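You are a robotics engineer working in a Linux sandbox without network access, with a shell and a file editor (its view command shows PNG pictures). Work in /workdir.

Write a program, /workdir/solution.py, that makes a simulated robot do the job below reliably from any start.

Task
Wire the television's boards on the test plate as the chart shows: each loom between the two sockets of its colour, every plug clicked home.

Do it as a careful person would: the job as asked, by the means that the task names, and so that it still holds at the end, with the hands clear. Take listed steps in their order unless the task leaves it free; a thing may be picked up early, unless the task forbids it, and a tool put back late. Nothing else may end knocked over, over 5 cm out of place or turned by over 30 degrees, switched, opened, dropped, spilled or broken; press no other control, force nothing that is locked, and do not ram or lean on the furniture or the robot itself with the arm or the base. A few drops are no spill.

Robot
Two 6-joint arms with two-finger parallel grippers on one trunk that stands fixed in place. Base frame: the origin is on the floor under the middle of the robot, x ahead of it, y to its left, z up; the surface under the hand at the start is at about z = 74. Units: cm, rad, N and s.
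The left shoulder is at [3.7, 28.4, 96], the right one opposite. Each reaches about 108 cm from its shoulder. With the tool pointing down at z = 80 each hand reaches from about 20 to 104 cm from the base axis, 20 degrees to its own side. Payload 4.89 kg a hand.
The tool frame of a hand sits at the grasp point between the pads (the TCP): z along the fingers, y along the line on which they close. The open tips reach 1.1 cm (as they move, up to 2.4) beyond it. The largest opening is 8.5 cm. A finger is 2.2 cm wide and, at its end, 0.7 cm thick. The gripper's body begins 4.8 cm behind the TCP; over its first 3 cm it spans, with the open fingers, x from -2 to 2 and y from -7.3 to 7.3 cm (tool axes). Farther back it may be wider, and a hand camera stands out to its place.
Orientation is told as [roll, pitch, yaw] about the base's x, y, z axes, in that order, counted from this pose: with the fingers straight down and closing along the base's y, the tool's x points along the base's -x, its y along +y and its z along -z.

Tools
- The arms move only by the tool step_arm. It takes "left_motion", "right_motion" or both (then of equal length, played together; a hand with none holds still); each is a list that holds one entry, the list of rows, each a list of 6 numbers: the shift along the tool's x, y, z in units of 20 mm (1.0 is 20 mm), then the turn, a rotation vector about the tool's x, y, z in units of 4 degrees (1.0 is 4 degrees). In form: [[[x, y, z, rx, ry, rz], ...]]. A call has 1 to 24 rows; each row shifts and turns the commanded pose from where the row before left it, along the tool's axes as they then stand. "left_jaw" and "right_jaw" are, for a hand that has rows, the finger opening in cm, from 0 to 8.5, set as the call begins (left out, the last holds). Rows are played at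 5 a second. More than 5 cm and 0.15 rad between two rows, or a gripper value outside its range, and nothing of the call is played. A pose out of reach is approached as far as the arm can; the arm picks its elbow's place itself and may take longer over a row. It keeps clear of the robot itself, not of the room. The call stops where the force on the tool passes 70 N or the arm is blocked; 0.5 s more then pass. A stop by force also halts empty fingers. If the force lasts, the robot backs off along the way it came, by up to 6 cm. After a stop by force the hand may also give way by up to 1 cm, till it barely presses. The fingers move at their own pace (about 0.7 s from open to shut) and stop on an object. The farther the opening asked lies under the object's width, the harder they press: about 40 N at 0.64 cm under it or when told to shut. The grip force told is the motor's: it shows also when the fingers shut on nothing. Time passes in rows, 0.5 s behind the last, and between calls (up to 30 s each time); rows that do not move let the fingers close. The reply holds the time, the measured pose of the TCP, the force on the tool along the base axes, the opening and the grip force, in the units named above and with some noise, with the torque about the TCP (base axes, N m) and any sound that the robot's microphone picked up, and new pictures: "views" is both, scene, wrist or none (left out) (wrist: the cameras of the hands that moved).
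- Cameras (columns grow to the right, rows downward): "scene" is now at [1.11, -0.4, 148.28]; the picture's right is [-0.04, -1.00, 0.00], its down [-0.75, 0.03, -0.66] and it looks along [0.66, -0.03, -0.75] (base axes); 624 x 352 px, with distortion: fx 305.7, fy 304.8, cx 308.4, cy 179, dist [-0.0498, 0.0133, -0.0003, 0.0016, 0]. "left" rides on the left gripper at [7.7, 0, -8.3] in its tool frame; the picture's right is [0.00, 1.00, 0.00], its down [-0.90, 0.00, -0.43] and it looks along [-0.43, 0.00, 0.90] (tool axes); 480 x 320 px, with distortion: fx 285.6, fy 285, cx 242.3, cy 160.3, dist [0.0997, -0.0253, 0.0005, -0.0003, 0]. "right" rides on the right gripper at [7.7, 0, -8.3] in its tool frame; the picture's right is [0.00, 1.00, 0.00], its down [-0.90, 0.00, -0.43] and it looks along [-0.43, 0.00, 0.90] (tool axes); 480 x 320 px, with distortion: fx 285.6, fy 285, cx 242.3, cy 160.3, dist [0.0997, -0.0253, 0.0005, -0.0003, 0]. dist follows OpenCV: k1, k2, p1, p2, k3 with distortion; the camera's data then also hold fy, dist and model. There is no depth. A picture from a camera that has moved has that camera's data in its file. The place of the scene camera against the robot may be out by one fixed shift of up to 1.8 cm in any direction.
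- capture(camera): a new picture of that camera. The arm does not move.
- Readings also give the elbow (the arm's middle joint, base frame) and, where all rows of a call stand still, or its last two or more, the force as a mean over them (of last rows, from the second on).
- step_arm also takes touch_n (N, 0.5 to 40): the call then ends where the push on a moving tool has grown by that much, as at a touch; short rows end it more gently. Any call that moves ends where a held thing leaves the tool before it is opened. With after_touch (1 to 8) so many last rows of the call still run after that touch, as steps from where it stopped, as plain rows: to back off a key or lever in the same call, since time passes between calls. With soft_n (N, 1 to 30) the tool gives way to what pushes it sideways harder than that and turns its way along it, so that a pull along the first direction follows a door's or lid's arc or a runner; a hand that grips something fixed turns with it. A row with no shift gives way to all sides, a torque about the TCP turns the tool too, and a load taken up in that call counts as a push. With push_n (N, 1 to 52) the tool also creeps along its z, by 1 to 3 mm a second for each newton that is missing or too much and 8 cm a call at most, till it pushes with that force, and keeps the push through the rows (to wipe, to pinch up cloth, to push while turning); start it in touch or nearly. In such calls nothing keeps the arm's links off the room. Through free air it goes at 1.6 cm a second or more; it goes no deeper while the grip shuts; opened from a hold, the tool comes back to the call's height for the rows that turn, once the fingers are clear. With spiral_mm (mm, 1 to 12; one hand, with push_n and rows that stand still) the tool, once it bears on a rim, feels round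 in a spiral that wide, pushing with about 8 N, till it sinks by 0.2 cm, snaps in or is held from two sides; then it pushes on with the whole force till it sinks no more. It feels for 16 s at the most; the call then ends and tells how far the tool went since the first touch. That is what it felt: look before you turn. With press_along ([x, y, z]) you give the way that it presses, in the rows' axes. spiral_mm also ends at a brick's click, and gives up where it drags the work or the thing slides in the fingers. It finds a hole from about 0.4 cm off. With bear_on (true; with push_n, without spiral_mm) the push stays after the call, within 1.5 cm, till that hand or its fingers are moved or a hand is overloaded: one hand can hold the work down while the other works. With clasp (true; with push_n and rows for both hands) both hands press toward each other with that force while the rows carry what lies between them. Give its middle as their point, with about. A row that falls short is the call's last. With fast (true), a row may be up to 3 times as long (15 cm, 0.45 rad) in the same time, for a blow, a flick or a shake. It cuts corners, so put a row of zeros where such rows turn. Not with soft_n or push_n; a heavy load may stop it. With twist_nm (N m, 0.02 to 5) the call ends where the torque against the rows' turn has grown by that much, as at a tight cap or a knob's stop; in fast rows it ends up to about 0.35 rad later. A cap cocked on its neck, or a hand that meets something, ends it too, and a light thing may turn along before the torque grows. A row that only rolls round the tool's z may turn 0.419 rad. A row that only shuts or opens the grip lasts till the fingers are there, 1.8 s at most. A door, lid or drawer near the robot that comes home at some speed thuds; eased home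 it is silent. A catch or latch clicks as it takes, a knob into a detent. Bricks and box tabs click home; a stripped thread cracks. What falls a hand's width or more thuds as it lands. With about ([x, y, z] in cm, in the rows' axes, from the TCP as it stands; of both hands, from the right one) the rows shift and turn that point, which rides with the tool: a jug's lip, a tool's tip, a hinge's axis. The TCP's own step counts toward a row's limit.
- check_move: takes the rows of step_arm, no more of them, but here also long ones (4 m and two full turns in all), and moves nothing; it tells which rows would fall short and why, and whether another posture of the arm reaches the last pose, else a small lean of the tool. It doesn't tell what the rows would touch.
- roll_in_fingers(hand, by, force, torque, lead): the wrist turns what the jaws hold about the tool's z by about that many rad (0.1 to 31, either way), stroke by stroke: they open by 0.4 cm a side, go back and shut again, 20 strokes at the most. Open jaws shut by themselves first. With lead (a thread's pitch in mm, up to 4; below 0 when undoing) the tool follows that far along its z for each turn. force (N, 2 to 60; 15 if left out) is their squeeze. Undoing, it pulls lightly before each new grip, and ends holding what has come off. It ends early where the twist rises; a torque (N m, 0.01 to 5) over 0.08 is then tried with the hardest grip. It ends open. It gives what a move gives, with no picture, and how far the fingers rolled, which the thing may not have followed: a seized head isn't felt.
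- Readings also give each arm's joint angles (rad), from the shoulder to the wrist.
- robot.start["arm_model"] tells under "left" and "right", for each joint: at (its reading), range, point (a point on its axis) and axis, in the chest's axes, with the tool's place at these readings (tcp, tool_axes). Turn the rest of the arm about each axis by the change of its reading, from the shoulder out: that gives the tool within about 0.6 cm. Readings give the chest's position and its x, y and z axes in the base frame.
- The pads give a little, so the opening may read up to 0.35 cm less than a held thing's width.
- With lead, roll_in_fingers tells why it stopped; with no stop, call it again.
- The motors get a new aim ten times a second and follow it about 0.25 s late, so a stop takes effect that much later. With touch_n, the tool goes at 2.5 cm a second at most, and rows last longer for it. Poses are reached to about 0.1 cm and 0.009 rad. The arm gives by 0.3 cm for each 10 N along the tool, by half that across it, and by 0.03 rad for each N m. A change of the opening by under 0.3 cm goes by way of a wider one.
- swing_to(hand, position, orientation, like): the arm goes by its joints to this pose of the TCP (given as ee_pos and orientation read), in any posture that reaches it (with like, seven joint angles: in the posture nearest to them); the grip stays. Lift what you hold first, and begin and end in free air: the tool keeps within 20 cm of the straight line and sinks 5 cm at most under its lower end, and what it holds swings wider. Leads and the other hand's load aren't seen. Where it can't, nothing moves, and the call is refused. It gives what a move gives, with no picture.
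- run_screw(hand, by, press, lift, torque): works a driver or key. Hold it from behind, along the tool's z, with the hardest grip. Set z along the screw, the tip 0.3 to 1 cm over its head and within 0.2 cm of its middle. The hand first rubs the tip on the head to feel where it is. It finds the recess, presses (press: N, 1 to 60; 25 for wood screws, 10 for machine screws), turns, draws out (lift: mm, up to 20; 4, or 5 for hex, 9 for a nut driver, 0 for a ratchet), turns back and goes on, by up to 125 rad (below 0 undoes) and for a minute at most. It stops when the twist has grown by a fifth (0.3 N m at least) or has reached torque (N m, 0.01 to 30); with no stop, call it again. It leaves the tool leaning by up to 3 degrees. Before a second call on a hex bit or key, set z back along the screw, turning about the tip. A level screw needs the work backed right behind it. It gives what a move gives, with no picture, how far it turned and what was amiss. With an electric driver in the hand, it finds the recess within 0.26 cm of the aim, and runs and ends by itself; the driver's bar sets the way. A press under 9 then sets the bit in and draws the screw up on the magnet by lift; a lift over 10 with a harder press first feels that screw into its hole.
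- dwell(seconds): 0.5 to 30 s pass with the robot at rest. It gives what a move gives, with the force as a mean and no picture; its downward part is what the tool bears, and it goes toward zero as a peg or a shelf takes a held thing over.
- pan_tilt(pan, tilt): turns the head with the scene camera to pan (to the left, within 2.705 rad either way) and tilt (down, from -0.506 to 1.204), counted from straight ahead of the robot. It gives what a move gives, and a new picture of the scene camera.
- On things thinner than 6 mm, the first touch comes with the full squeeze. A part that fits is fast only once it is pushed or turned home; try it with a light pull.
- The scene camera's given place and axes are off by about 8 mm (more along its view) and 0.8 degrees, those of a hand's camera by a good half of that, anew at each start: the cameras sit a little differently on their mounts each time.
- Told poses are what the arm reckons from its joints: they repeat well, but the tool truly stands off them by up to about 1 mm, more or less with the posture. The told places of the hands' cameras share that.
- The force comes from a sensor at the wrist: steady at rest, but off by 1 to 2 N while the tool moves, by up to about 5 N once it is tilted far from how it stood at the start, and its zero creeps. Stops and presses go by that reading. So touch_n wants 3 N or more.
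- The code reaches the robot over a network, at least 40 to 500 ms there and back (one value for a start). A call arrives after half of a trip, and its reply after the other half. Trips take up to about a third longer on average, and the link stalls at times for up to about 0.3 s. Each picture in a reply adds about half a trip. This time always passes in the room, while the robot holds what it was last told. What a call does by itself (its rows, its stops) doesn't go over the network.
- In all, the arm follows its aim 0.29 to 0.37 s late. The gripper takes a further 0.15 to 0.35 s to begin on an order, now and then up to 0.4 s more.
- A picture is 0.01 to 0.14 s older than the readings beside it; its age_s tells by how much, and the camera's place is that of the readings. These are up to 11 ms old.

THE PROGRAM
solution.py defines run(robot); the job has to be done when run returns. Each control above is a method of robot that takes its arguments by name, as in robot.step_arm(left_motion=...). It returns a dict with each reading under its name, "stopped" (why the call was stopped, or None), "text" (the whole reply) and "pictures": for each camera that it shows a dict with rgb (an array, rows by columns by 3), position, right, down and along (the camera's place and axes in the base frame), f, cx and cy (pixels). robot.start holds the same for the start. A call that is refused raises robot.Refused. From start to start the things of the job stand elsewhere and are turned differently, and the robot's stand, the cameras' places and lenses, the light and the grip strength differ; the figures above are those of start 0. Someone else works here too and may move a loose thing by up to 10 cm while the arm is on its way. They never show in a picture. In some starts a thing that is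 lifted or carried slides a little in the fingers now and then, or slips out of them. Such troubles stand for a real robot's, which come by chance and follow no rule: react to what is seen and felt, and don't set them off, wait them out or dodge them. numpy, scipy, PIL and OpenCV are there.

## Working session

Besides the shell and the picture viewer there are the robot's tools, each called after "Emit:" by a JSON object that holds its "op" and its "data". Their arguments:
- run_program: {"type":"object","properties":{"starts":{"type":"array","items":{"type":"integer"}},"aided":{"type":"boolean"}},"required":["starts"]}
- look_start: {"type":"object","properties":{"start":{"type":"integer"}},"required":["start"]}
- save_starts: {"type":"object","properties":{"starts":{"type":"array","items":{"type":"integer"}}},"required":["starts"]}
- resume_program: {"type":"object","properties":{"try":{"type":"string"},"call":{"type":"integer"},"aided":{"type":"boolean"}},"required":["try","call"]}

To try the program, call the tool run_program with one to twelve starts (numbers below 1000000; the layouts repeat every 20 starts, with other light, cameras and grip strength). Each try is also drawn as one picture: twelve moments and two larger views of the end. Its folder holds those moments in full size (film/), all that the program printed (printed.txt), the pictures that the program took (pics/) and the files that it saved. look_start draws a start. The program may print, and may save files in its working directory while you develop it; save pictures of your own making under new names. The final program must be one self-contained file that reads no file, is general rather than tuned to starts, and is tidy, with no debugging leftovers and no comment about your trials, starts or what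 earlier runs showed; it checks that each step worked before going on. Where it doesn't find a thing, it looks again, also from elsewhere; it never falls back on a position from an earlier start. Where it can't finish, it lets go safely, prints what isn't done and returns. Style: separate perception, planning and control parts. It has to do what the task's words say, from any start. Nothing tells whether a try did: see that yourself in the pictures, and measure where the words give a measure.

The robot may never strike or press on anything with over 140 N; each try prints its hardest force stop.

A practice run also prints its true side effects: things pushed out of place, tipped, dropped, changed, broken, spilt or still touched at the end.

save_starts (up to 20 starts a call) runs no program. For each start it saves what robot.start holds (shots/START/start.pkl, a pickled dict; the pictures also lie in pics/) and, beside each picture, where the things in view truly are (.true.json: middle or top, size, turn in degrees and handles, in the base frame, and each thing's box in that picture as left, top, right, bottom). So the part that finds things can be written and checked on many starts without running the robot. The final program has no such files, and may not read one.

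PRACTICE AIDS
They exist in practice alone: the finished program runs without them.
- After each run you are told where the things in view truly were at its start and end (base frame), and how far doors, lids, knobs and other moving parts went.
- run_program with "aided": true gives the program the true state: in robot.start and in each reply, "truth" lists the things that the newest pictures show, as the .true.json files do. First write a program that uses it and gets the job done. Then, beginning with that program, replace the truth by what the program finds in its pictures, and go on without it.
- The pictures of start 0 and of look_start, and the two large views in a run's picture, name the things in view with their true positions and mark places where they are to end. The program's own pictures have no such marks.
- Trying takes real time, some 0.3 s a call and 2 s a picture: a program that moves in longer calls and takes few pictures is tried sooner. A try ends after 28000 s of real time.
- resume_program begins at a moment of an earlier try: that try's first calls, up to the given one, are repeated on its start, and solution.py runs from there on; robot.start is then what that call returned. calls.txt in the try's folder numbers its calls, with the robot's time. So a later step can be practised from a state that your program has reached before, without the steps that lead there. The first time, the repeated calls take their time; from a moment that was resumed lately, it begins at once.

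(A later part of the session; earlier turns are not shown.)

```bash
cd /workdir && cat src/g_job.py
```

```text
# =============================================================================================
# THE JOB
# =============================================================================================

# Views of the sockets for the left hand, mirrored for the right: target, distance, yaw, lean.
SURVEY_VIEWS = (((0, 4, 2.5), 30, 0, 0), ((-4, 6, 2.5), 18, 0, 30),
                ((2, 6, 2.5), 19, -35, 0), ((0, 7, 2.5), 20, 90, -55))
# The spots, left of the plate, round which the table is looked over; mirrored for the right.
TABLE_SPOTS = ((-4, 28), (-20, 14), (8, 40))
LOOKING_JAW = 4.0
STEPS_PER_TURN, MOST_TURNS = 10, 12


class Bench:
    """What is known of the plate, the chart and the looms."""

    def __init__(self, plate, chart):
        self.survey, self.chart = Survey(plate), chart
        self.home = set()   # (colour, index) of the sockets with a plug clicked home
        self.lying = {}     # colour: the Loom, while neither plug is home
        self.loose = {}     # colour: the pose of the other plug, while one is home
        self.sway = {}      # colour: the side to which its arch leans

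    @property
    def plate(self):
        return self.survey.plate

    def seat(self, colour, k):
        return seat_pose(self.plate, colour, k)

    def empty(self, colour):
        return [k for k in (0, 1) if (colour, k) not in self.home]

    def room(self, without=None):
        """All that is in the way, but for the loose parts of the loom `without`."""
        boxes = fixed_boxes(self.plate, self.chart) + [plug_box(colour, self.seat(colour, k)) for colour, k in self.home]
        leads, arches = [], []
        for colour in SOCKETS:
            empty = self.empty(colour)
            if colour == without:
                continue
            if not empty:
                sway = 6 * self.sway.get(colour, 0) * self.plate.R[:, 1]
                arches.append(lead_between(self.seat(colour, 0), self.seat(colour, 1), sway))
            elif len(empty) == 1 and colour in self.loose:
                boxes.append(plug_box(colour, self.loose[colour]))
                arches.append(lead_between(self.seat(colour, 1 - empty[0]), self.loose[colour]))
            elif colour in self.lying:
                boxes += [plug_box(colour, plug) for plug in self.lying[colour].plugs]
                leads.append(self.lying[colour].lead)
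        return Room(self.plate.p[2], boxes, leads, arches)


class Job:
    def __init__(self, robot):
        self.robot, self.bench = robot, None
        readings = dict(robot.start)
        self.arms = {hand: Arm(robot, hand, readings) for hand in HANDS}
        self.models = {colour: PlugModel(colour) for colour in SOCKETS}
        self.worker = {colour: self.arm_for(pair[0][1]) for colour, pair in SOCKETS.items()}
        self.last_held = {}     # colour: where the loom was when it was last let go
        self.relaid = set()     # the looms that have been moved on the table

    def arm_for(self, side):
        return self.arms["left" if side > 0 else "right"]

    def both_arms(self, colour):
        return self.worker[colour], self.arm_for(-self.worker[colour].side)

    # ----- moving an empty hand -------------------------------------------------------------

    def park(self, arm):
        spot = Pose(np.array([50, 56 * arm.side, TABLE_Z + 34]), TOOL_DOWN)
        if arm.aim.gap(spot)[0] > 1:
            arm.go([at_height(arm.aim, max(arm.aim.p[2], TABLE_Z + TRAVEL_HEIGHT + 4)), spot], jaw=WIDE_OPEN)

    def way_to(self, arm, goal, jaw):
        """Waypoints to a pose, once the other arm is out of the way."""
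        self.park(self.arm_for(-arm.side))
        return self.bench.room().route(arm.aim, goal, max(jaw, arm.jaw))

    def travel(self, arm, goal, jaw):
        arm.go(self.way_to(arm, goal, jaw), jaw=jaw, rest=2)

    def withdraw(self, arm, jaw, room=None):
        """Open the fingers and draw the hand back."""
        arm.set_jaw(jaw)
        arm.go((room or self.bench.room()).way_out(arm.aim, jaw), step=1.2)

    # ----- looking --------------------------------------------------------------------------

    def view(self, arm):
        return View(arm.picture(), self.bench.survey.mount[arm.hand])

    def view_from(self, arm, pose, jaw=WIDE_OPEN):
        self.travel(arm, pose, jaw)
        return self.view(arm)

    def views_from(self, arm, poses, jaw):
        """Views from those of the poses that are in reach."""
        for pose in poses:
            if arm.reaches(self.way_to(arm, pose, jaw)):
                yield self.view_from(arm, pose, jaw)

    def find_bench(self):
        """Find the plate and the chart, then fix the plate and the hand cameras by the sockets."""
        for arm in self.arms.values():
            self.park(arm)
        pan, tilt = self.robot.start["head pan, tilt"]
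        for to_left, down in ((0, 0), (0, -0.15), (0.4, 0), (-0.4, 0), (0, 0.2)):
            scene = View(self.robot.pan_tilt(pan=pan + to_left, tilt=min(tilt + down, 1.2))["pictures"]["scene"])
            plate = find_plate(scene)
            if plate:
                self.bench = Bench(plate, find_chart(scene, plate))
                if self.bench.chart:
                    break
        if not self.bench:
            raise Trouble("the test plate is nowhere to be seen")
        survey = self.bench.survey
        for arm in self.arms.values():
            for k, (target, distance, yaw, lean) in enumerate(SURVEY_VIEWS):
                target = survey.plate.apply(np.multiply(target, [1, arm.side, 1]))
                view = self.view_from(arm, camera_pose(target, distance, tool_axes(yaw * arm.side, lean)))
                plate = align_plate(view, survey.plate, 7) if k == 0 else survey.plate
                if not survey.sightings:
                    survey.plate = plate
                survey.add(arm.hand, view, spot_mouths(view, plate, 0.9))
                survey.solve()
            if survey.count(arm.hand) < 2:
                raise Trouble(f"the {arm.hand} hand's camera does not make out the sockets")

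    def look_over(self, arm, spot):
        """Note the looms that lie flat on the table round a spot on this arm's side of the plate."""
        bench = self.bench
        target = bench.plate.apply([spot[0], spot[1] * arm.side, PLUG_HALF_THICK])
        for view in self.views_from(arm, [camera_pose(target, 40, tool_axes(90 * arm.side, -25.5))], WIDE_OPEN):
            points = level_grid(Pose(target, bench.plate.R), np.arange(-32, 32, 0.3), np.arange(-24, 24, 0.3))
            points = points[view.shows(view.project(points), 8) & beside_plate(bench.plate, points)]
            if bench.chart:
                points = points[~behind_chart(view, bench.plate @ bench.chart, points)]
            for colour in (colour for colour in SOCKETS if len(bench.empty(colour)) == 2):
                loom = find_loom(self.models[colour], view, clear_of_cloth([view], bench.plate, colour, points))
                known = bench.lying.get(colour)
                if loom and (not known or self.worker[colour] is arm or loom.merit > known.merit):
                    bench.lying[colour], self.worker[colour] = loom, arm

    def loose_plugs(self, colour, views, centre, reach):
        """Fits of this colour's loose plugs within `reach` of `centre`, the best first."""
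        room, steps = self.bench.room(colour), np.arange(-reach, reach, 0.3)
        ground = Pose(np.append(centre[:2], room.table), np.eye(3))
        points = np.vstack([level_grid(ground, steps, steps, z).reshape(-1, 3) for z in np.arange(0.5, 6.5, 0.3)])
        points = clear_of_cloth(views, self.bench.plate, colour, points)
        fits = find_anyhow(self.models[colour], views, points, room.table, lambda places: room.box_gap(places) > 0.33)
        return [fit for fit in fits if fit[1] > FAIR_FIT]

    def look_closely(self, arm, colour, centre):
        """The loose plug at about `centre`, or None, and the views that show it."""
        views = []
        for view in self.views_from(arm, viewpoints(self.bench.room(), centre, LOOKING_JAW), LOOKING_JAW):
            views.append(view)
            plug, score = max(self.loose_plugs(colour, views, centre, 4), default=(None, 0),
                              key=lambda fit: min(fit[1], SURE_FIT) - 0.01 * np.linalg.norm(fit[0].p - centre))
            if len(views) == 3 or score > SURE_FIT:
                return plug, views
        return None, views

    def search(self, arm, colour, centres, wanted):
        """Loose plugs in any attitude, sought from high up round one centre after another."""
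        found = []
        for centre in centres:
            centre = np.append(centre[:2], self.bench.plate.p[2] + 2)
            poses = [camera_pose(centre, 35, tool_axes(yaw, 3)) for yaw in (-75, -25, 25, 75)]
            found += self.loose_plugs(colour, list(self.views_from(arm, poses, WIDE_OPEN)), centre, 15)
            found = distinct_fits(found)[:wanted]
            if len(found) == wanted and found[-1][1] > SURE_FIT:
                break
        if len(found) < wanted:
            raise Trouble("a plug is nowhere to be seen")
        return [plug for plug, _ in found]

    def find_loose_loom(self, colour):
        """A loom that is not plugged in: looked for flat on the table, then anywhere and in any attitude."""
        bench, (arm, other_arm) = self.bench, self.both_arms(colour)
        before = bench.lying.pop(colour, None)
        centres = [self.last_held.pop(colour)] if colour in self.last_held else []
        looks = [(arm, TABLE_SPOTS[0])] if centres else itertools.product((arm, other_arm), TABLE_SPOTS)
        for look in looks:
            self.look_over(*look)
            if colour in bench.lying:
                return bench.lying[colour]
        centres += [before.plugs[0].p] if before else []
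        centres += [bench.plate.apply([x, y * arm.side, 0]) for y in (5, 30) for x in (-14, 10)]
        plugs = self.search(arm, colour, centres, 2)
        bench.lying[colour], self.last_held[colour] = Loom(tuple(plugs), lead_between(*plugs), FAIR_FIT), plugs[0].p
        return bench.lying[colour]

    def inspect(self):
        """Look at the wired sockets; those without a plug down in them no longer count as done."""
        bench = self.bench
        for arm in self.arms.values():
            arm.heard.clear()
            sockets = [(colour, k) for colour, k in bench.home if SOCKETS[colour][0][1] * arm.side > 0]
            target = bench.plate.apply([0, 8 * arm.side, 3])
            poses = [camera_pose(target, 33, tool_axes(yaw, 12)) for yaw in (-20, 20)] if sockets else []
            views = list(self.views_from(arm, poses, WIDE_OPEN))
            mouths = set().union(*(spot_mouths(view, bench.plate, 0.4, sockets) for view in views))
            for colour, k in sockets:
                seat = bench.seat(colour, k)
                heights = [height_in_socket(self.models[colour], view, seat)[0] for view in views]
                if (colour, k) in mouths or min(heights, default=0) > 0.35:
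                    bench.home.remove((colour, k))
                    bench.loose[colour], self.last_held[colour] = seat.shifted(0.7 * Z), seat.p

    # ----- handling -------------------------------------------------------------------------

    def close_on(self, arm, plug, grasp):
        """From the start of the run-up, take a plug."""
        tool = plug @ grasp.hold
        arm.go([backed(tool, 1.5)], step=1.5, jaw=grasp.jaw, rest=2)
        arm.play(between(arm.aim, tool, 0.3), touch_n=6)
        if arm.pose.gap(tool)[0] > 0.45:
            raise Trouble("the fingers met something short of the plug")
        arm.grip(grasp.width)

    def press_home(self, arm, colour, k, held, spiral_mm):
        """Press the held plug down.  It is home if it clicks, or is both felt and seen to be at its seat."""
        seat = self.bench.seat(colour, k)
        if not arm.press_down(spiral_mm):
            height, score = height_in_socket(self.models[colour], self.view(arm), seat)
            if height > 0.12 or score < FAIR_FIT or (arm.pose @ held).p[2] > seat.p[2] + 0.15:
                return False
        self.bench.home.add((colour, k))
        return True

    def plug_in(self, arm, colour, k, grasp):
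        """Click the held plug, which hangs over its socket, home."""
        model, seat, held = self.models[colour], self.bench.seat(colour, k), grasp.hold.inverse()
        for spiral_mm, ahead in ((4, 0), (6, 0), (6, 0.3), (6, -0.3)):
            arm.go([seat.shifted(HOVER * Z) @ held.inverse()], step=1, rest=2)
            if not arm.held_width:
                raise Trouble("the plug has slipped out of the fingers")
            seen, score = model.refine([self.view(arm)], arm.pose @ held, HELD_SPREAD)
            if score > FAIR_FIT:
                held = arm.pose.inverse() @ seen
            arm.go([seat.shifted(0.9 * Z + ahead * X) @ held.inverse()], step=1, rest=2)
            if self.press_home(arm, colour, k, held, spiral_mm):
                return
        raise Trouble("the plug does not click home")

    def shift_plug(self, colour, room, moves, least_height=0):
        """Move a plug by its lead, in the best way that an arm can follow."""
        plans = shift_plans(room, moves, least_height)
        for arm in self.both_arms(colour):
            refused = []
            for grasp, path in plans:
                tools = [pose @ grasp.hold for pose in path]
                if any(tools[0].gap(first)[1] + tools[-1].gap(last)[1] < 0.2 for first, *_, last in refused):
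                    continue
                if not arm.reaches(self.way_to(arm, backed(tools[0]), grasp.jaw) + tools):
                    refused.append(tools)
                    continue
                self.travel(arm, backed(tools[0]), grasp.jaw)
                self.close_on(arm, path[0], grasp)
                arm.go(tools[1:3] + [tools[3].shifted(Z)], step=1.0, angle=0.08)
                arm.play(between(arm.aim, tools[3], 0.3), touch_n=6)
                self.withdraw(arm, grasp.jaw + 0.4, room)
                return
        raise Trouble("the plug lies where neither it nor its lead can be taken")

    def lay_ready(self, arm, colour, plugs, stand):
        """Move a loom that cannot be taken as it lies, plug by plug, to a free place on the table."""
        bench, refused = self.bench, []
        room = bench.room(colour)
        for goals, (grasp, rise) in lying_places(room, bench.plate, colour, *plugs, stand):
            if any(distance < 3 and angle < 0.2 for distance, angle in map(goals[0].gap, refused)):
                continue
            outwards = 1.5 * unit((goals[0].p - [0, 28 * arm.side, 0]) * [1, 1, 0])
            tools = [pose @ grasp.hold for pose in [goals[0].shifted(outwards), goals[0].shifted(-outwards), *rise]]
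            if arm.reaches(self.way_to(arm, backed(tools[0]), grasp.jaw) + tools):
                break
            refused.append(goals[0])
        else:
            raise Trouble("there is no free place to take the loom from")
        self.relaid.add(colour)
        plugs = list(plugs)
        for k in sorted((0, 1), key=lambda k: -np.linalg.norm(goals[k].p - plugs[1 - k].p)):
            distance, angle = plugs[k].gap(goals[k])
            if distance < 0.6 and angle < 0.2:
                continue
            plug, _ = self.look_closely(arm, colour, plugs[k].p)
            if not plug or np.linalg.norm(plug.p - plugs[1 - k].p) < 1:
                return
            on_plate = room.box_gap(lead_between(plug, plugs[1 - k]) * [1, 1, 0] + room.table * Z).min() < -0.3
            moves = [(start, goals[k], start.gap(goals[k])[1]) for start in faces(plug, goals[k])]
            self.last_held[colour] = goals[k].p
            self.shift_plug(colour, room.plus([plug_box(colour, plugs[1 - k])]), moves, TRAVEL_HEIGHT * on_plate)
            plugs[k] = goals[k]

    def plan_first(self, arm, colour, plug, twin, stand):
        """(grasp, tool poses that stand the loom up, tool poses that carry it), all in reach; or None."""
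        room, seat = self.bench.room(colour), self.bench.seat(colour, 0)
        if not lies_ready(plug, twin, room.table):
            return None
        for grasp, rise in pick_plans(room, colour, plug, twin, seat):
            tool = plug @ grasp.hold
            way_in = self.way_to(arm, backed(tool), grasp.jaw) + [tool]
            routes = carry_routes(room, rise[-1], seat, stand, grasp)
            rise = [pose @ grasp.hold for pose in rise]
            for route in routes[:4] if arm.reaches(way_in + rise) else ():
                route = [pose @ grasp.hold for pose in route]
                if arm.reaches(way_in + rise + route):
                    return grasp, rise, route
        return None

    def first_plug(self, colour):
        """Take a loom from the table, stand one plug beside the far socket and click the other into it."""
        bench, model = self.bench, self.models[colour]
        loom = self.find_loose_loom(colour)
        arm, room, seat = self.worker[colour], bench.room(colour), bench.seat(colour, 0)
        stand = choose_stand(room, colour, seat, bench.seat(colour, 1))
        plug, twin = lead_plug(loom.plugs, stand)
        tangled = colour not in self.relaid and room.lead_gap(loom.lead) < 2 * LEAD_RADIUS
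        plan = None if tangled else self.plan_first(arm, colour, plug, twin, stand)
        if plan:
            view = self.view_from(arm, backed(plug @ plan[0].hold), 6.0)
            (plug, score), (twin, _) = (model.refine([view], pose, LYING_SPREAD) for pose in (plug, twin))
            if score < FAIR_FIT:
                raise Trouble("the loom is no longer where it was")
            plan = self.plan_first(arm, colour, plug, twin, stand)
        if not plan:
            self.lay_ready(arm, colour, (plug, twin), stand)
            return
        grasp, rise, route = plan
        try:
            self.close_on(arm, plug, grasp)
            arm.go(rise[:2], step=1.0, angle=0.08)
            arm.go(rise[2:] + route[:3], step=2.0, angle=0.08, rest=5)
            arm.go(route[3:], step=1.0)
            self.plug_in(arm, colour, 0, grasp)
        finally:
            self.last_held[colour] = arm.aim.p
        bench.loose[colour], bench.sway[colour] = stand_pose(room, colour, seat, stand), math.copysign(1, stand[1])
        self.withdraw(arm, grasp.jaw)

    def plan_second(self, arm, colour, plug, seat):
        """(the plug's pose by the face that suits, grasp, tool poses to over the socket), all in reach; or None."""
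        room = self.bench.room(colour)
        for pose in faces(plug, seat):
            grasp = best_grasp(room, pose, seat, side_grasps(colour))
            if grasp:
                tool, *route = (at @ grasp.hold for at in [pose] + fetch_route(room, pose, seat, grasp))
                if arm.reaches(self.way_to(arm, backed(tool), grasp.jaw) + [tool] + route):
                    return pose, grasp, route
        return None

    def stand_again(self, colour, plug, seated, seat):
        """Put a fallen second plug back on its tongue."""
        room = self.bench.room(colour)
        stand = stand_pose(room, colour, seated, choose_stand(room, colour, seated, seat))
        own_lead = [lead_between(seated, plug)[:15]] + [lead_between(seated, stand, sway * X)[:24] for sway in (-4, 0, 4)]
        self.shift_plug(colour, room.plus(arches=own_lead), standing_moves(plug, seated, stand))
        self.bench.loose[colour] = stand

    def second_plug(self, colour):
        """Fetch a loom's loose plug and click it into the empty socket."""
        bench, model, arm = self.bench, self.models[colour], self.worker[colour]
        k = bench.empty(colour)[0]
        seat, seated = bench.seat(colour, k), bench.seat(colour, 1 - k)
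        plug, views = self.look_closely(arm, colour, bench.loose[colour].p)
        if not plug:
            centres = [(seated.p + bench.loose[colour].p) / 2] + [seated.p + 14 * way for way in (-X, Y, -Y, X)]
            bench.loose[colour], = self.search(arm, colour, centres, 1)
            return
        bench.loose[colour] = plug
        plan = self.plan_second(arm, colour, plug, seat)
        if plan:
            views.append(self.view_from(arm, backed(plan[0] @ plan[1].hold), LOOKING_JAW))
            plug, score = model.refine(views if len(views) == 3 else model.clearest(views, plug), plug, NEAR_SPREAD)
            if score < FAIR_FIT:
                raise Trouble("the second plug is no longer where it was")
            plan = self.plan_second(arm, colour, plug, seat)
        if not plan:
            self.stand_again(colour, plug, seated, seat)
            return
        plug, grasp, route = plan
        self.close_on(arm, plug, grasp)
        in_mouth = np.all(abs(seat.local(plug.p)) < [0.3, 0.3, 0.6])
        if not (in_mouth and self.press_home(arm, colour, k, grasp.hold.inverse(), 2)):
            arm.go(route, step=1.2, angle=0.08)
            self.plug_in(arm, colour, k, grasp)
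        self.withdraw(arm, grasp.jaw)

    # ----- the order of the work ------------------------------------------------------------

    def let_go(self):
        """Put back what is held, higher up if it now hangs by its lead, and draw the hand away."""
        for arm in self.arms.values():
            with contextlib.suppress(Trouble):
                if arm.jaw == 0 and arm.opening > 0.2:
                    arm.retrace(0 if arm.held_width else 3.5)
            with contextlib.suppress(Trouble):
                if arm.jaw == 0 or arm.aim.p[2] < TABLE_Z + 8:
                    self.withdraw(arm, arm.jaw or min(max(arm.opening + 1.0, 2.0), WIDE_OPEN))

    def attempt(self, step, *details):
        try:
            step(*details)
        except Trouble as trouble:
            print(*details, trouble, sep=": ")
            self.let_go()

    def wire(self, colour):
        for _ in range(STEPS_PER_TURN):
            empty = self.bench.empty(colour)
            if empty:
                self.attempt(self.first_plug if len(empty) == 2 else self.second_plug, colour)

    def unwired(self):
        return [colour for colour in SOCKETS if not self.bench or self.bench.empty(colour)]

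    def do(self):
        """Wire loom after loom.  One that comes out again goes first, one that fails goes last."""
        self.find_bench()
        queue = list(SOCKETS)
        for _ in range(MOST_TURNS):
            colour = queue.pop(0)
            self.wire(colour)
            if self.bench.empty(colour):
                queue.append(colour)
            if not queue or any("pop" in sound for arm in self.arms.values() for sound in arm.heard):
                self.attempt(self.inspect)
                queue = [colour for colour in self.unwired() if colour not in queue] + queue
            if not queue:
                return

    def stand_back(self):
        self.let_go()
        for arm in self.arms.values():
            with contextlib.suppress(Trouble):
                self.park(arm)


def run(robot):
    job = Job(robot)
    try:
        job.attempt(job.do)
    finally:
        job.stand_back()
        unwired = job.unwired()
        print("Not done, the looms: " + ", ".join(unwired) if unwired else "All five looms are wired.")
```

```bash
cd /workdir && cat dev.py; cat tmp/lg.sh tmp/odd.sh tmp/gs.sh tmp/ed.py; cat tmp/c5.py; ls runs | tail -8; nproc
```

```text
# ---------------------------------------------------------------- development wrapper
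import pickle, time as _time, traceback
np.set_printoptions(formatter={'float':lambda x:('%.2f'%x).replace('-0.00','0').replace('0.00','0')},linewidth=200)
LOG=open('log.txt','w')
def log(*a): print(*a,file=LOG,flush=True)
class Spy:
    def __init__(s,robot):
        s.robot=robot; s.start=robot.start; s.Refused=robot.Refused; s.truth=robot.start.get('truth'); s.n=0; s.tag=''; s.job=None
    def __getattr__(s,name):
        f=getattr(s.robot,name)
        def g(**kw):
            r=f(**kw); s.n+=1
            if r.get('truth'): s.truth=r['truth']
            if name=='step_arm':
                ex=[l for l in r['text'].split('\n') if not l.startswith(('left_','right_','chest','head pan','time','left joints','right joints'))]
                ex=[e for e in ex if not e.startswith(('the left tool went','the right tool went','heard: snap','stops so far')) and 'it sank and bears' not in e]
                if ex: log('      [%d]'%s.n,[e[:220] for e in ex])
            if name=='check_move' and 'short' in r['text']: log('      [%d] check:'%s.n,r['text'][:160].replace('\n',' '))
            for c,p in (r.get('pictures') or {}).items():
                q=dict(p); q['tag']=s.tag; q['cam']=c; q['truth']=r.get('truth'); j=s.job; b=j and j.bench
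                if b: q.update(plate=(b.plate.p,b.plate.R),mount=dict(b.survey.mount),chart=b.chart and (b.chart.p,b.chart.R),home=set(b.home),sway=dict(b.sway),loose={k:(v.p,v.R) for k,v in b.loose.items()},tool=c in j.arms and (j.arms[c].pose.p,j.arms[c].pose.R))
                pickle.dump(q,open('p%03d_%s.pkl'%(s.n,s.tag),'wb'))
            return r
        return g
    def things(s,pre):
        t=s.truth or []
        t=t['things'] if isinstance(t,dict) else t
        return [x for x in t if x['name'].startswith(pre)]
SPY=None
def show(v):
    if isinstance(v,Pose):
        P=SPY.job.bench.plate if SPY.job.bench else Pose(np.zeros(3),np.eye(3))
        return 'P(%s a%s n%s)'%(P.local(v.p),P.R.T@v.R[:,2],P.R.T@v.R[:,0])
    if isinstance(v,Grasp): return 'G(slant%.0f at%s play%.2f c%.2f)'%(np.degrees(np.arcsin(np.clip(v.hold.R[2,2],-1,1))),v.hold.apply([0,0,finger_reach(v.width)]),v.play,v.cost)
    if isinstance(v,Arm): return v.hand
    if isinstance(v,(list,tuple)): return '['+' '.join(show(x) for x in v[:4])+']'
    if isinstance(v,float): return '%.2f'%v
    if isinstance(v,(str,int,bool,type(None))): return str(v)
    if isinstance(v,np.ndarray) and v.size<7: return str(v)
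    return '.'
class T(tuple):
    def __new__(c,*a): return tuple.__new__(c,a)
    def __repr__(s): return '%s y%.0f t%.0f'%s
def tell(c):
    P=SPY.job.bench.plate
    return [T(P.local(x['centre']),x['yaw'],x['tilt']) for x in SPY.things(c+' plug')]
def wrap(cls,name,tag=True,ret=True,args=True):
    f=getattr(cls,name)
    def g(self,*a,**k):
        old=SPY.tag; c=[x for x in a if isinstance(x,str)]
        if tag: SPY.tag=(c[0][0]+'_' if c else '')+name
        if args: log('[%d] %s'%(SPY.n,name),*([show(x) for x in a] if name!='shift_plug' else [show(a[2][0][1]),a[3:]]))
        try: r=f(self,*a,**k)
        except Trouble as t: log('   TROUBLE in',name,t); raise
        finally: SPY.tag=old
        if ret and r is not None: log('   %s ->'%name,show(r))
        if name in('look_closely','search') and SPY.truth: log('   truth',tell(c[0]))
        if name in('shift_plug',) and SPY.truth: self.worker[c[0]].picture(); log('   truth',tell(c[0]))
        if name=='inspect': log('   missing',[(c,k) for c in SOCKETS for k in self.bench.empty(c)])
        if name=='plug_in' and SPY.truth: log('   truth',tell(c[0]))
        if name=='close_on': log('   opening %.2f off'%a[0].opening,a[0].pose.p-(a[1]@a[2].hold).p)
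        if name=='find_bench': log('   plate',(b:=self.bench).plate.p,np.degrees(rotvec_of(b.plate.R)[2]).round(2),'chart',b.chart and b.chart.p,'rms %.2f'%np.sqrt(np.mean(b.survey.residual**2)),[len(x[2]) for x in b.survey.sightings])
        return r
    setattr(cls,name,g)
for _n in 'find_bench look_closely search close_on plug_in shift_plug lay_ready stand_again first_plug second_plug let_go inspect'.split():
    if hasattr(Job,_n): wrap(Job,_n)
wrap(Job,'look_over',args=False)
_wo=Room.way_out
def _way_out(self,tool,o):
    r=_wo(self,tool,o)
    if len(r)>1: log('   way_out',len(r),r[-2].p-tool.p,'tool z',tool.R[:,2])
    return r
Room.way_out=_way_out
_pf=Job.plan_first
def _plan_first(self,arm,c,plug,twin,stand):
    r=_pf(self,arm,c,plug,twin,stand); log('   plan_first',show(plug),'twin',plug.local(twin.p),stand,r and 'swing %.0f top %.0f'%(np.degrees(np.arccos(np.clip(plug.R[:,2]@(r[1][1]@r[0].hold.inverse()).R[:,0],-1,1))),r[2][0].p[2]-76)); return r
Job.plan_first=_plan_first
_go=Arm.go
def _go2(self,waypoints,**k):
    if SPY.tag.endswith('first_plug') and k=={'step':1.0} and len(waypoints)==2:
        c=[c for c in SOCKETS if c[0]==SPY.tag[0]][0]; old=SPY.tag; SPY.tag=c[0]+'_hang'
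        if SPY.truth: self.picture()
        SPY.tag=old; t=tell(c)
        if len(t)==2: t.sort(key=lambda x:-x[0][2]); log('   hang',t[1][0]-t[0][0],t)
    return _go(self,waypoints,**k)
Arm.go=_go2
_his=height_in_socket
def height_in_socket(m,v,seat):
    r=_his(m,v,seat); log('   height',m.colour,SPY.job.bench.plate.local(seat.p)[:2],'%.2f %.2f'%r) if r[0]>0.3 else 0; return r

_pd=Arm.press_down
def _press(self,*a):
    p=self.pose.p; r=_pd(self,*a); log('   press',a,r,'went',self.pose.p-p,'force',self.force,'opening %.2f'%self.opening); return r
Arm.press_down=_press
_rf=PlugModel.refine
def _refine(self,views,pose,spread,*a,**k):
    r=_rf(self,views,pose,spread,*a,**k)
    if traceback.extract_stack()[-2].name not in('search','find_anyhow','settled'):
        d=pose.inverse()@r[0]; log('   refine %.2f by'%r[1],d.p,np.degrees(rotvec_of(d.R)).round(0),show(r[0]),'truth',[t for t in tell(self.colour) if np.linalg.norm(t[0]-SPY.job.bench.plate.local(r[0].p))<2][:1])
    return r
PlugModel.refine=_refine
_init=Job.__init__
def _jinit(self,robot): _init(self,robot); SPY.job=self
Job.__init__=_jinit
_run=run
def run(robot):
    global SPY
    SPY=Spy(robot); t=_time.time()
    try: _run(SPY)
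    finally: log('real time %.0f s'%(_time.time()-t))
#!/bin/sh
# lg.sh run [from] [to]: condensed log
grep -v -E 'force on the tool changed|^   refine|check:|TROUBLE in (shift_plug|lay_ready|first_plug|second_plug|stand_again)' $1/log.txt | sed -e 's/truth \[\]//' -e 's/(np.float64(\([0-9.]*\)),)/\1/' -e 's/ play/ p/' | cut -c1-${W:-150} | sed -n "${2:-1},${3:-999}p"
#!/bin/sh
# unusual lines of the logs
for d in "$@"; do echo "== $d"; grep -n -E 'TROUBLE|heard|search |lay_ready|shift_plug ->|press .* False|height|check:|stopped|Traceback|real time' $d/log.txt | grep -v 'force on the tool changed' | sed -e 's/P([^)]*)//g' | cut -c1-${W:-130}; done
#!/bin/sh
# gs.sh runs...: all grasps of plugs with their outcome
for d in "$@"; do grep -A3 -E '^\[[0-9]+\] close_on' $d/log.txt | grep -v -E 'force on the tool|stops so' | grep -A1 -E '^\[[0-9]+\] close_on' | grep -v '^--' | paste - - | sed -E 's/ +/ /g; s/\] close_on (left|right) P\(/]/; s/n\[[^]]*\]\) G\(/ /; s/\)\t/ /; s/TROUBLE in close_on the fingers//' | sed "s|^|${d#runs/0} |"; done
def sub(path,old,new):
    s=open(path).read(); assert s.count(old)==1,(path,old,s.count(old)); open(path,'w').write(s.replace(old,new))
def span(path,a,b,new):
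    s=open(path).read(); i=s.index(a); j=s.index(b,i); open(path,'w').write(s[:i]+new+s[j:])
H,B,C,P,A,J=['/workdir/src/'+f for f in 'a_head.py b_plate.py c_plug.py e_plan.py f_arm.py g_job.py'.split()]
exec(open('tmp/pv.py').read())
plate=plate_pose(68,0,0)
boxes=fixed_boxes(plate,plate_pose(17,10,0,0))+[plug_box(c,seat_pose(plate,c,k)) for c,k in (('blue',0),)]
room=Room(74,boxes)
seat=seat_pose(plate,'blue',0); other=seat_pose(plate,'blue',1)
xs=np.arange(-2,3.1,0.35)
print('     ',' '.join('%8.1f'%(5+x) for x in xs))
for y in np.arange(7,10.1,1):
    out=[]
    for x in xs:
        p=stand_pose(room,'blue',seat,(x,y)); g=best_grasp(room,p,other,side_grasps('blue'))
        out.append('%3.1f:%4s'%(p.p[2]-74,'%.2f'%g.cost if g else '--'))
    print('%5.1f'%(y-.5),' '.join(out))
036_start29
036_start30
038_start31
038_start32
038_start33
038_start34
039_start30
040_start30
2
```

```bash
cd /workdir && sh tmp/gs.sh runs/036_* runs/038_* | cut -c1-190
```

```text
36_start27 [30][-3.27 -27.42 0.50] a[-0.30 0.95 0]  slant55 at[0.48 0 -0.60] play0.65 c0.28  opening 2.81 off [0.02 0.03 0.04]
36_start27 [53][5.65 8.40 1.93] a[0.06 0.01 -1.00]  slant62 at[0.25 0 -0.44] play0.65 c0.20  opening 2.81 off [0.05 0.02 0]
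36_start27 [72][-17.01 -12.61 0.50] a[-0.47 0.88 0]  slant55 at[0.40 0 0.04] play0.65 c0.10  opening 1.51 off [0.18 -0.21 0.10]
36_start27 [95][6.00 -17.77 3.30] a[-0.08 -0.02 -1.00]  slant70 at[0.25 0 -0.11] play0.65 c0.14  opening 1.48 off [0.02 -0.02 -0.10]
36_start27 [119][18.32 -25.64 0.58] a[0.38 0.92 -0.04]  slant25 at[0.06 0 -2.65] play0.55 c0.37  opening 0.36 off [0.03 0.06 0.02]
36_start27 [135][13.78 -25.93 0.50] a[0.46 0.89 0]  slant0 at[-0.40 0 -2.75] play0.55 c0.32  opening 0.36 off [0.07 0.10 0]
36_start27 [154][18.39 -30.94 0.58] a[0.47 0.88 -0.03]  slant0 at[-0.40 0 -2.75] play0.55 c0.32  opening 0.36 off [-0.11 0.02 -0.11]
36_start27 [170][17.46 -30.98 0.50] a[0.23 0.97 0]  slant55 at[0.40 0 0.04] play0.65 c0.10  opening 2.11 off [-0.12 -0.06 0.08]
36_start27 [198][3.94 -25.58 1.50] a[-0.01 -0.05 -1.00]  slant55 at[0.25 0 -0.07] play0.65 c0.06  opening 2.08 off [0.01 0.04 0.02]
36_start27 [218][2.38 23.65 0.50] a[-0.27 -0.96 0]  slant55 at[0.40 0 0.04] play0.65 c0.10  opening 1.80 off [-0.14 -0.08 0.12]
36_start27 [241][9.47 23.02 1.41] a[0.04 0 -1.00]  slant55 at[0.25 0 -0.07] play0.65 c0.06  opening 1.80 off [0.08 0.03 -0.07]
36_start27 [260][-16.49 24.41 0.50] a[0.22 -0.97 0]  slant55 at[0.25 0 -0.27] play0.50 c0.14  opening 2.40 off [-0.09 0.32 0.26]
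36_start27 [283][-6.98 -1.20 4.04] a[0.03 -0.04 -1.00]  slant55 at[0.25 0 -0.07] play0.65 c0.06  opening 2.40 off [0.03 0.01 -0.05]
36_start28 [29][-1.43 -25.32 0.50] a[0.25 0.97 0]  slant55 at[0.48 0 -0.60] play0.65 c0.28  opening 2.79 off [-0.13 0.09 -0.04]
36_start28 [52][5.64 8.35 1.97] a[-0.15 0 -0.99]  slant62 at[0.25 0 -0.19] play0.65 c0.12  opening 2.85 off [0.01 -0.02 -0.02]
36_start28 [86][-17.96 -19.95 0.47] a[0.48 0.88 -0.01]  slant25 at[0.06 0 -2.65] play0.55 c0.37  opening 0.37 off [0.06 0.01 -0.01]
36_start28 [104][-21.71 -18.19 0.27] a[0.25 0.95 -0.16]  slant0 at[-0.38 0.14 -5.95] play0.35 c0.66   shut to 0.00 cm on a width of 0.40 cm
36_start28 [123][-13.66 -21.89 0.49] a[0.46 0.89 0.02]  slant0 at[-0.40 0 -2.75] play0.55 c0.32  opening 0.40 off [-0.03 -0.07 0.14]
36_start28 [139][-21.90 -18.10 0.50] a[0.10 0.99 0]  slant0 at[-0.40 0 -2.75] play0.55 c0.32  opening 0.37 off [-0.01 0.06 -0.03]
36_start28 [155][-13.75 -21.85 0.50] a[0.34 0.94 0]  slant55 at[0.40 0 0.04] play0.65 c0.10  opening 1.49 off [-0.04 0.05 0.01]
36_start28 [178][5.92 -17.84 2.71] a[0.03 -0.01 -1.00]  slant70 at[0.25 0 -0.61] play0.65 c0.31  opening 1.52 off [0.07 0.01 -0.11]
36_start28 [197][12.41 -23.74 0.50] a[-0.27 0.96 0]  slant55 at[0.40 0 0.04] play0.50 c0.14  opening 2.11 off [0.03 0.03 0.04]
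36_start28 [220][5.03 -25.27 1.33] a[0.04 -0.01 -1.00]  slant55 at[0.25 0 -0.07] play0.65 c0.06  opening 2.11 off [-0.02 0.05 0]
36_start28 [240][9.04 24.96 0.50] a[-0.41 -0.91 0]  slant55 at[0.40 0 0.04] play0.65 c0.10  opening 1.80 off [-0.09 -0.20 0.01]
36_start28 [263][9.70 22.89 1.35] a[0.05 0.01 -1.00]  slant55 at[0.25 0 -0.07] play0.65 c0.06  opening 1.80 off [0.03 0 -0.01]
36_start28 [282][-16.34 24.64 0.50] a[0.39 -0.92 0]  slant55 at[0.25 0 -0.27] play0.50 c0.14  opening 2.39 off [-0.09 0.21 0.15]
36_start28 [298][-17.41 26.02 0.50] a[0.26 -0.97 0]  slant55 at[0.40 0 0.04] play0.65 c0.10  opening 2.39 off [-0.03 0 0.02]
36_start28 [321][-7.35 -1.23 3.87] a[0.02 -0.26 -0.97]  slant55 at[0.25 0 -0.07] play0.65 c0.06  opening 2.39 off [0.03 0 -0.03]
36_start29 [29][-1.04 -24.78 0.50] a[-0.24 0.97 0]  slant55 at[0.48 0 -0.60] play0.65 c0.28  opening 2.79 off [-0.11 0 -0.02]
36_start29 [52][5.66 8.28 1.95] a[0.05 0 -1.00]  slant62 at[0.25 0 -0.44] play0.65 c0.20  opening 2.79 off [0.02 -0.02 -0.04]
36_start29 [71][-10.18 -23.98 0.50] a[0.36 0.93 0]  slant55 at[0.40 0 0.04] play0.65 c0.10  opening 1.51 off [-0.01 -0.15 0.05]
36_start29 [94][5.92 -17.79 3.27] a[0.01 -0.01 -1.00]  slant55 at[0.25 0 -0.52] play0.65 c0.19  opening 1.51 off [-0.01 0.02 -0.06]
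36_start29 [113][17.29 -22.71 0.50] a[-0.03 1.00 0]  slant55 at[0.40 0 0.04] play0.50 c0.14  opening 2.08 off [0.06 -0.05 0.05]
36_start29 [136][5.08 -25.10 1.35] a[0.03 0 -1.00]  slant55 at[0.25 0 -0.07] play0.65 c0.06  opening 2.12 off [0 0.04 0.02]
36_start29 [156][6.10 26.40 0.50] a[0.27 -0.96 0]  slant55 at[0.40 0 0.04] play0.65 c0.10  opening 1.81 off [-0.12 -0.06 0.04]
36_start29 [179][9.40 22.90 1.36] a[0.05 0.01 -1.00]  slant55 at[0.25 0 -0.07] play0.65 c0.06  opening 1.81 off [0.03 -0.02 -0.08]
36_start29 [198][-18.15 24.21 0.50] a[-0.64 -0.77 0]  slant55 at[0.25 0 -0.27] play0.50 c0.14  opening 2.39 off [0.29 0.18 0.17]
36_start29 [221][-7.37 -1.09 3.82] a[0.06 -0.28 -0.96]  slant55 at[0.25 0 -0.27] play0.65 c0.11  opening 2.39 off [0.02 0 -0.01]
36_start30 [29][-2.01 -24.60 0.50] a[0.20 0.98 0]  slant55 at[0.48 0 -0.60] play0.65 c0.28  opening 2.79 off [-0.05 0.02 0.09]
36_start30 [52][5.94 8.20 1.85] a[0.04 0 -1.00]  slant70 at[0.25 0 -0.36] play0.65 c0.23  opening 2.79 off [-0.02 -0.05 -0.07]
36_start30 [74][-14.39 -20.66 0.50] a[0.50 0.87 0]  slant55 at[0.40 0 0.04] play0.65 c0.10  opening 1.47 off [-0.02 -0.10 0]
36_start30 [97][5.77 -17.88 2.72] a[0.06 -0.01 -1.00]  slant70 at[0.25 0 -0.61] play0.65 c0.31   shut to 1.68 cm on a width of 1.50 cm
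36_start30 [112][6.15 -17.80 2.75] a[0.02 -0.05 -1.00]  slant70 at[0.25 0 -0.61] play0.65 c0.31   shut to 0.00 cm on a width of 1.50 cm
36_start30 [127][6.73 -17.92 2.76] a[-0.15 -0.11 -0.98]  slant55 at[0.25 0 -0.77] play0.65 c0.28  opening 1.51 off [0.06 -0.03 0.02]
36_start30 [168][8.20 44.94 0.89] a[0.02 -0.94 -0.35]  slant25 at[0.06 0 -2.65] play0.55 c0.37   shut to 0.00 cm on a width of 0.40 cm
36_start30 [293][9.57 43.88 1.11] a[-0.20 -0.71 -0.68]  slant0 at[-0.38 -0.14 -2.75] play0.35 c0.47   shut to 0.00 cm on a width of 0.40 cm
36_start30 [343][13.71 45.71 1.38] a[-0.40 -0.92 0]  slant0 at[-0.38 -0.14 -2.75] play0.35 c0.47   shut to 0.00 cm on a width of 0.40 cm
36_start30 [436][9.41 44.56 0.62] a[-0.28 -0.54 -0.79]  slant0 at[-0.40 0 -2.75] play0.55 c0.32   met something short of the plug
36_start30 [456][8.73 45.33 0.09] a[-0.13 -0.98 -0.16]  slant25 at[0.06 0 -5.85] play0.55 c0.56   met something short of the plug
36_start30 [498][9.18 43.88 0.16] a[-0.37 -0.63 -0.68]  slant0 at[-0.40 0 -4.45] play0.55 c0.42   shut to 0.08 cm on a width of 0.40 cm
36_start30 [591][8.52 44.16 0.71] a[-0.50 -0.49 -0.71]  slant0 at[-0.40 0 -2.75] play0.55 c0.32  opening 0.21 off [0.09 -0.08 -0.15]
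36_start30 [609][1.88 56.40 0.67] a[-0.70 0.32 -0.63]  slant0 at[-0.40 0 -2.75] play0.55 c0.32   shut to 0.00 cm on a width of 0.40 cm
36_start30 [712][19.33 22.30 0.50] a[-0.16 -0.99 0]  slant55 at[0.40 0 0.04] play0.65 c0.10  opening 1.81 off [-0.07 -0.17 -0.02]
36_start30 [735][9.58 22.93 1.34] a[0.08 0.03 -1.00]  slant55 at[0.25 0 -0.07] play0.65 c0.06  opening 1.81 off [0.06 0.01 -0.07]
36_start30 [754][-21.48 10.30 0.50] a[0.53 -0.85 0]  slant55 at[0.25 0 -0.27] play0.50 c0.14  opening 2.39 off [0.02 0.14 0.18]
36_start30 [777][-7.04 -1.28 4.02] a[0 -0.06 -1.00]  slant55 at[0.25 0 -0.07] play0.65 c0.06  opening 2.44 off [0.03 -0.04 -0.08]
36_start30 [1127][11.68 -25.92 0.50] a[0.47 0.88 0]  slant55 at[0.40 0 0.04] play0.50 c0.14  opening 2.12 off [0.07 -0.24 -0.02]
36_start30 [1150][5.04 -24.63 1.34] a[0.04 0 -1.00]  slant55 at[0.25 0 -0.07] play0.65 c0.06  opening 2.08 off [0.11 0.04 0.02]
38_start31 [30][-2.52 -26.69 0.50] a[0.17 0.98 0]  slant55 at[0.48 0 -0.60] play0.65 c0.28  opening 2.81 off [0.09 0.09 -0.01]
38_start31 [53][7.04 7.92 1.87] a[0.28 -0.03 -0.96]  slant70 at[0.25 0 0.09] play0.65 c0.07  opening 2.81 off [-0.02 -0.05 -0.07]
38_start31 [72][-12.81 -25.36 0.50] a[0.25 0.97 0]  slant55 at[0.40 0 0.04] play0.65 c0.10  opening 1.52 off [0.05 -0.01 -0.03]
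38_start31 [95][3.46 -17.28 3.36] a[-0.49 -0.03 -0.87]  slant55 at[0.25 0 -0.07] play0.65 c0.06  opening 1.52 off [0.05 -0.07 -0.02]
38_start31 [114][14.15 -26.91 0.50] a[0.13 0.99 0]  slant55 at[0.40 0 0.04] play0.50 c0.14  opening 2.08 off [0.06 -0.01 -0.03]
38_start31 [137][4.49 -25.31 1.34] a[0.08 -0.04 -1.00]  slant55 at[0.25 0 -0.07] play0.65 c0.06  opening 2.11 off [0.02 -0.02 0.03]
38_start31 [157][2.47 27.51 0.50] a[0.08 -1.00 0]  slant55 at[0.40 0 0.04] play0.65 c0.10  opening 1.82 off [0.02 0.07 -0.05]
38_start31 [180][9.57 23.04 1.30] a[0.02 0.01 -1.00]  slant55 at[0.25 0 -0.07] play0.65 c0.06  opening 1.82 off [-0.02 0.02 0]
38_start31 [199][-17.35 26.88 0.50] a[-0.43 -0.90 0]  slant55 at[0.25 0 -0.27] play0.50 c0.14  opening 2.41 off [0.04 0.02 0.10]
38_start31 [222][-7.28 -1.19 3.88] a[-0.08 -0.26 -0.96]  slant55 at[0.25 0 -0.07] play0.65 c0.06  opening 2.41 off [0 0 -0.02]
38_start32 [29][-3.51 -27.83 0.50] a[0.02 1.00 0]  slant55 at[0.48 0 -0.60] play0.65 c0.28  opening 2.79 off [-0.18 -0.06 -0.03]
38_start32 [52][6.47 7.88 1.97] a[0.32 -0.02 -0.95]  slant70 at[0.25 0 -0.61] play0.65 c0.31  opening 2.79 off [0.04 0.07 -0.02]
38_start32 [71][-8.99 -28.57 0.50] a[0.48 0.88 0]  slant55 at[0.40 0 0.04] play0.65 c0.10  opening 1.52 off [-0.04 -0.09 0.06]
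38_start32 [94][3.25 -17.31 3.43] a[-0.42 -0.01 -0.91]  slant55 at[0.25 0 -0.07] play0.65 c0.06   shut to 1.72 cm on a width of 1.50 cm
38_start32 [109][3.08 -17.33 3.53] a[-0.49 -0.05 -0.87]  slant55 at[0.25 0 -0.27] play0.65 c0.11   shut to 1.00 cm on a width of 1.50 cm
38_start32 [122][2.54 -17.12 2.65] a[-0.69 -0.04 -0.72]  slant50 at[0.04 0.04 -2.36] play0.60 c0.27  opening 0.33 off [0.10 0.12 -0.11]
38_start32 [140][3.32 -16.51 3.40] a[-0.31 0.03 -0.95]  slant55 at[0.25 0 -0.07] play0.65 c0.06  opening 1.52 off [-0.05 0.02 -0.18]
38_start32 [159][13.39 -28.10 0.50] a[0.15 0.99 0]  slant55 at[0.40 0 0.04] play0.50 c0.14  opening 2.08 off [0.07 0 0.07]
38_start32 [182][4.96 -24.22 1.38] a[0.08 0.01 -1.00]  slant55 at[0.25 0 -0.07] play0.65 c0.06  opening 2.12 off [0.06 0.05 0.05]
38_start32 [202][16.24 24.74 0.50] a[0.10 -0.99 0]  slant55 at[0.40 0 0.04] play0.65 c0.10  opening 1.79 off [-0.17 -0.04 0.08]
38_start32 [225][9.40 22.81 1.39] a[0.09 0 -1.00]  slant55 at[0.25 0 -0.07] play0.65 c0.06  opening 1.79 off [0.07 0.01 -0.08]
38_start32 [244][-14.30 24.38 0.50] a[-0.11 -0.99 0]  slant55 at[0.25 0 -0.27] play0.50 c0.14  opening 2.41 off [0.08 0.21 0.23]
38_start32 [260][-14.35 25.73 0.50] a[-0.22 -0.97 0]  slant55 at[0.40 0 0.04] play0.65 c0.10  opening 2.41 off [0 0.04 0.06]
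38_start32 [283][-7.39 -1.09 3.87] a[0.04 -0.27 -0.96]  slant55 at[0.25 0 -0.07] play0.65 c0.06  opening 2.41 off [0.05 -0.01 -0.06]
38_start33 [29][-3.20 -27.77 0.50] a[0.49 0.87 0]  slant55 at[0.48 0 -0.60] play0.65 c0.28  opening 2.81 off [0.05 0.04 -0.02]
38_start33 [52][6.60 7.86 1.99] a[0.29 -0.02 -0.96]  slant62 at[0.25 0 -0.69] play0.65 c0.29  opening 2.81 off [0.06 0.02 -0.04]
38_start33 [71][-19.40 -10.63 0.50] a[-0.01 1.00 0]  slant55 at[0.40 0 0.04] play0.65 c0.10  opening 1.49 off [-0.04 -0.04 0.08]
38_start33 [92][2.45 -16.78 2.66] a[-0.66 -0.06 -0.75]  slant50 at[0.04 0.04 -2.36] play0.60 c0.27  opening 0.31 off [0.01 0.07 -0.05]
38_start33 [111][3.32 -16.49 3.39] a[-0.28 0.01 -0.96]  slant55 at[0.25 0 -0.07] play0.65 c0.06  opening 1.51 off [-0.06 0 -0.01]
38_start33 [130][13.05 -25.47 0.50] a[0.29 0.96 0]  slant55 at[0.40 0 0.04] play0.50 c0.14  opening 2.09 off [-0.02 -0.02 0.05]
38_start33 [153][4.56 -25.22 1.37] a[0.13 -0.01 -0.99]  slant55 at[0.25 0 -0.07] play0.65 c0.06  opening 2.09 off [0.07 0 0.03]
38_start33 [173][10.12 25.60 0.50] a[-0.42 -0.91 0]  slant55 at[0.40 0 0.04] play0.65 c0.10   met something short of the plug
38_start33 [186][10.15 25.58 0.50] a[-0.42 -0.91 0]  slant55 at[0.40 0 0.04] play0.65 c0.10  opening 1.80 off [0.09 0.04 0.09]
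38_start33 [209][9.69 22.99 1.44] a[0.04 0.02 -1.00]  slant55 at[0.25 0 -0.07] play0.65 c0.06  opening 1.85 off [-0.02 0.08 -0.05]
38_start33 [228][-21.11 21.07 0.50] a[0.36 -0.93 0]  slant55 at[0.25 0 -0.27] play0.50 c0.14  opening 2.40 off [-0.06 0.40 0.24]
38_start33 [251][-6.99 -1.19 4.10] a[-0.10 -0.05 -0.99]  slant55 at[0.25 0 -0.07] play0.65 c0.06  opening 2.45 off [0.02 0.01 -0.01]
38_start34 [30][3.38 -22.55 0.50] a[-0.08 1.00 0]  slant55 at[0.48 0 -0.60] play0.65 c0.28  opening 2.80 off [0.11 0.08 0.08]
38_start34 [53][6.94 7.96 1.91] a[0.30 -0.03 -0.95]  slant70 at[0.25 0 0.09] play0.65 c0.07  opening 2.80 off [0.05 0 -0.03]
38_start34 [72][-12.08 -22.45 0.50] a[-0.08 1.00 0]  slant55 at[0.40 0 0.04] play0.65 c0.10  opening 1.52 off [0.05 -0.06 0.07]
38_start34 [96][2.64 -16.96 2.72] a[-0.60 -0.07 -0.80]  slant50 at[0.71 0.26 -2.36] play0.90 c0.12  opening 0.32 off [0.09 0.01 -0.08]
38_start34 [114][3.20 -16.39 3.38] a[-0.29 0.01 -0.96]  slant55 at[0.25 0 -0.07] play0.65 c0.06  opening 1.52 off [0.03 0.04 -0.14]
38_start34 [136][10.03 -27.62 0.50] a[-0.31 0.95 0]  slant0 at[-0.40 0 -2.75] play0.55 c0.32  opening 0.32 off [0.03 -0.03 -0.02]
38_start34 [152][14.39 -26.13 0.50] a[-0.20 0.98 0]  slant25 at[0.06 0 -2.65] play0.55 c0.37  opening 0.32 off [0.06 0.03 -0.02]
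38_start34 [168][13.11 -26.41 0.50] a[-0.25 0.97 0]  slant55 at[0.48 0 0.10] play0.65 c0.13  opening 2.08 off [-0.03 -0.01 0]
38_start34 [191][4.86 -25.32 1.37] a[0.04 -0.02 -1.00]  slant55 at[0.25 0 -0.07] play0.65 c0.06  opening 2.08 off [0.02 0.05 0.01]
38_start34 [211][6.36 26.95 0.50] a[0.43 -0.90 0]  slant55 at[0.40 0 0.04] play0.65 c0.10  opening 1.80 off [0.12 -0.15 -0.01]
38_start34 [234][9.60 22.91 1.39] a[0.09 0 -1.00]  slant55 at[0.25 0 -0.07] play0.65 c0.06  opening 1.80 off [0.04 0.04 -0.13]
38_start34 [253][-12.92 25.71 0.50] a[0.38 -0.92 0]  slant55 at[0.25 0 -0.27] play0.50 c0.14  opening 2.40 off [0.04 0.02 0.18]
38_start34 [269][-13.85 27.32 0.50] a[0.26 -0.96 0]  slant55 at[0.40 0 0.04] play0.65 c0.10  opening 2.40 off [-0.03 0.03 0.03]
38_start34 [292][-7.49 -0.99 3.88] a[0.02 -0.25 -0.97]  slant55 at[0.25 0 -0.07] play0.65 c0.06  opening 2.40 off [0.02 -0.03 -0.04]
```

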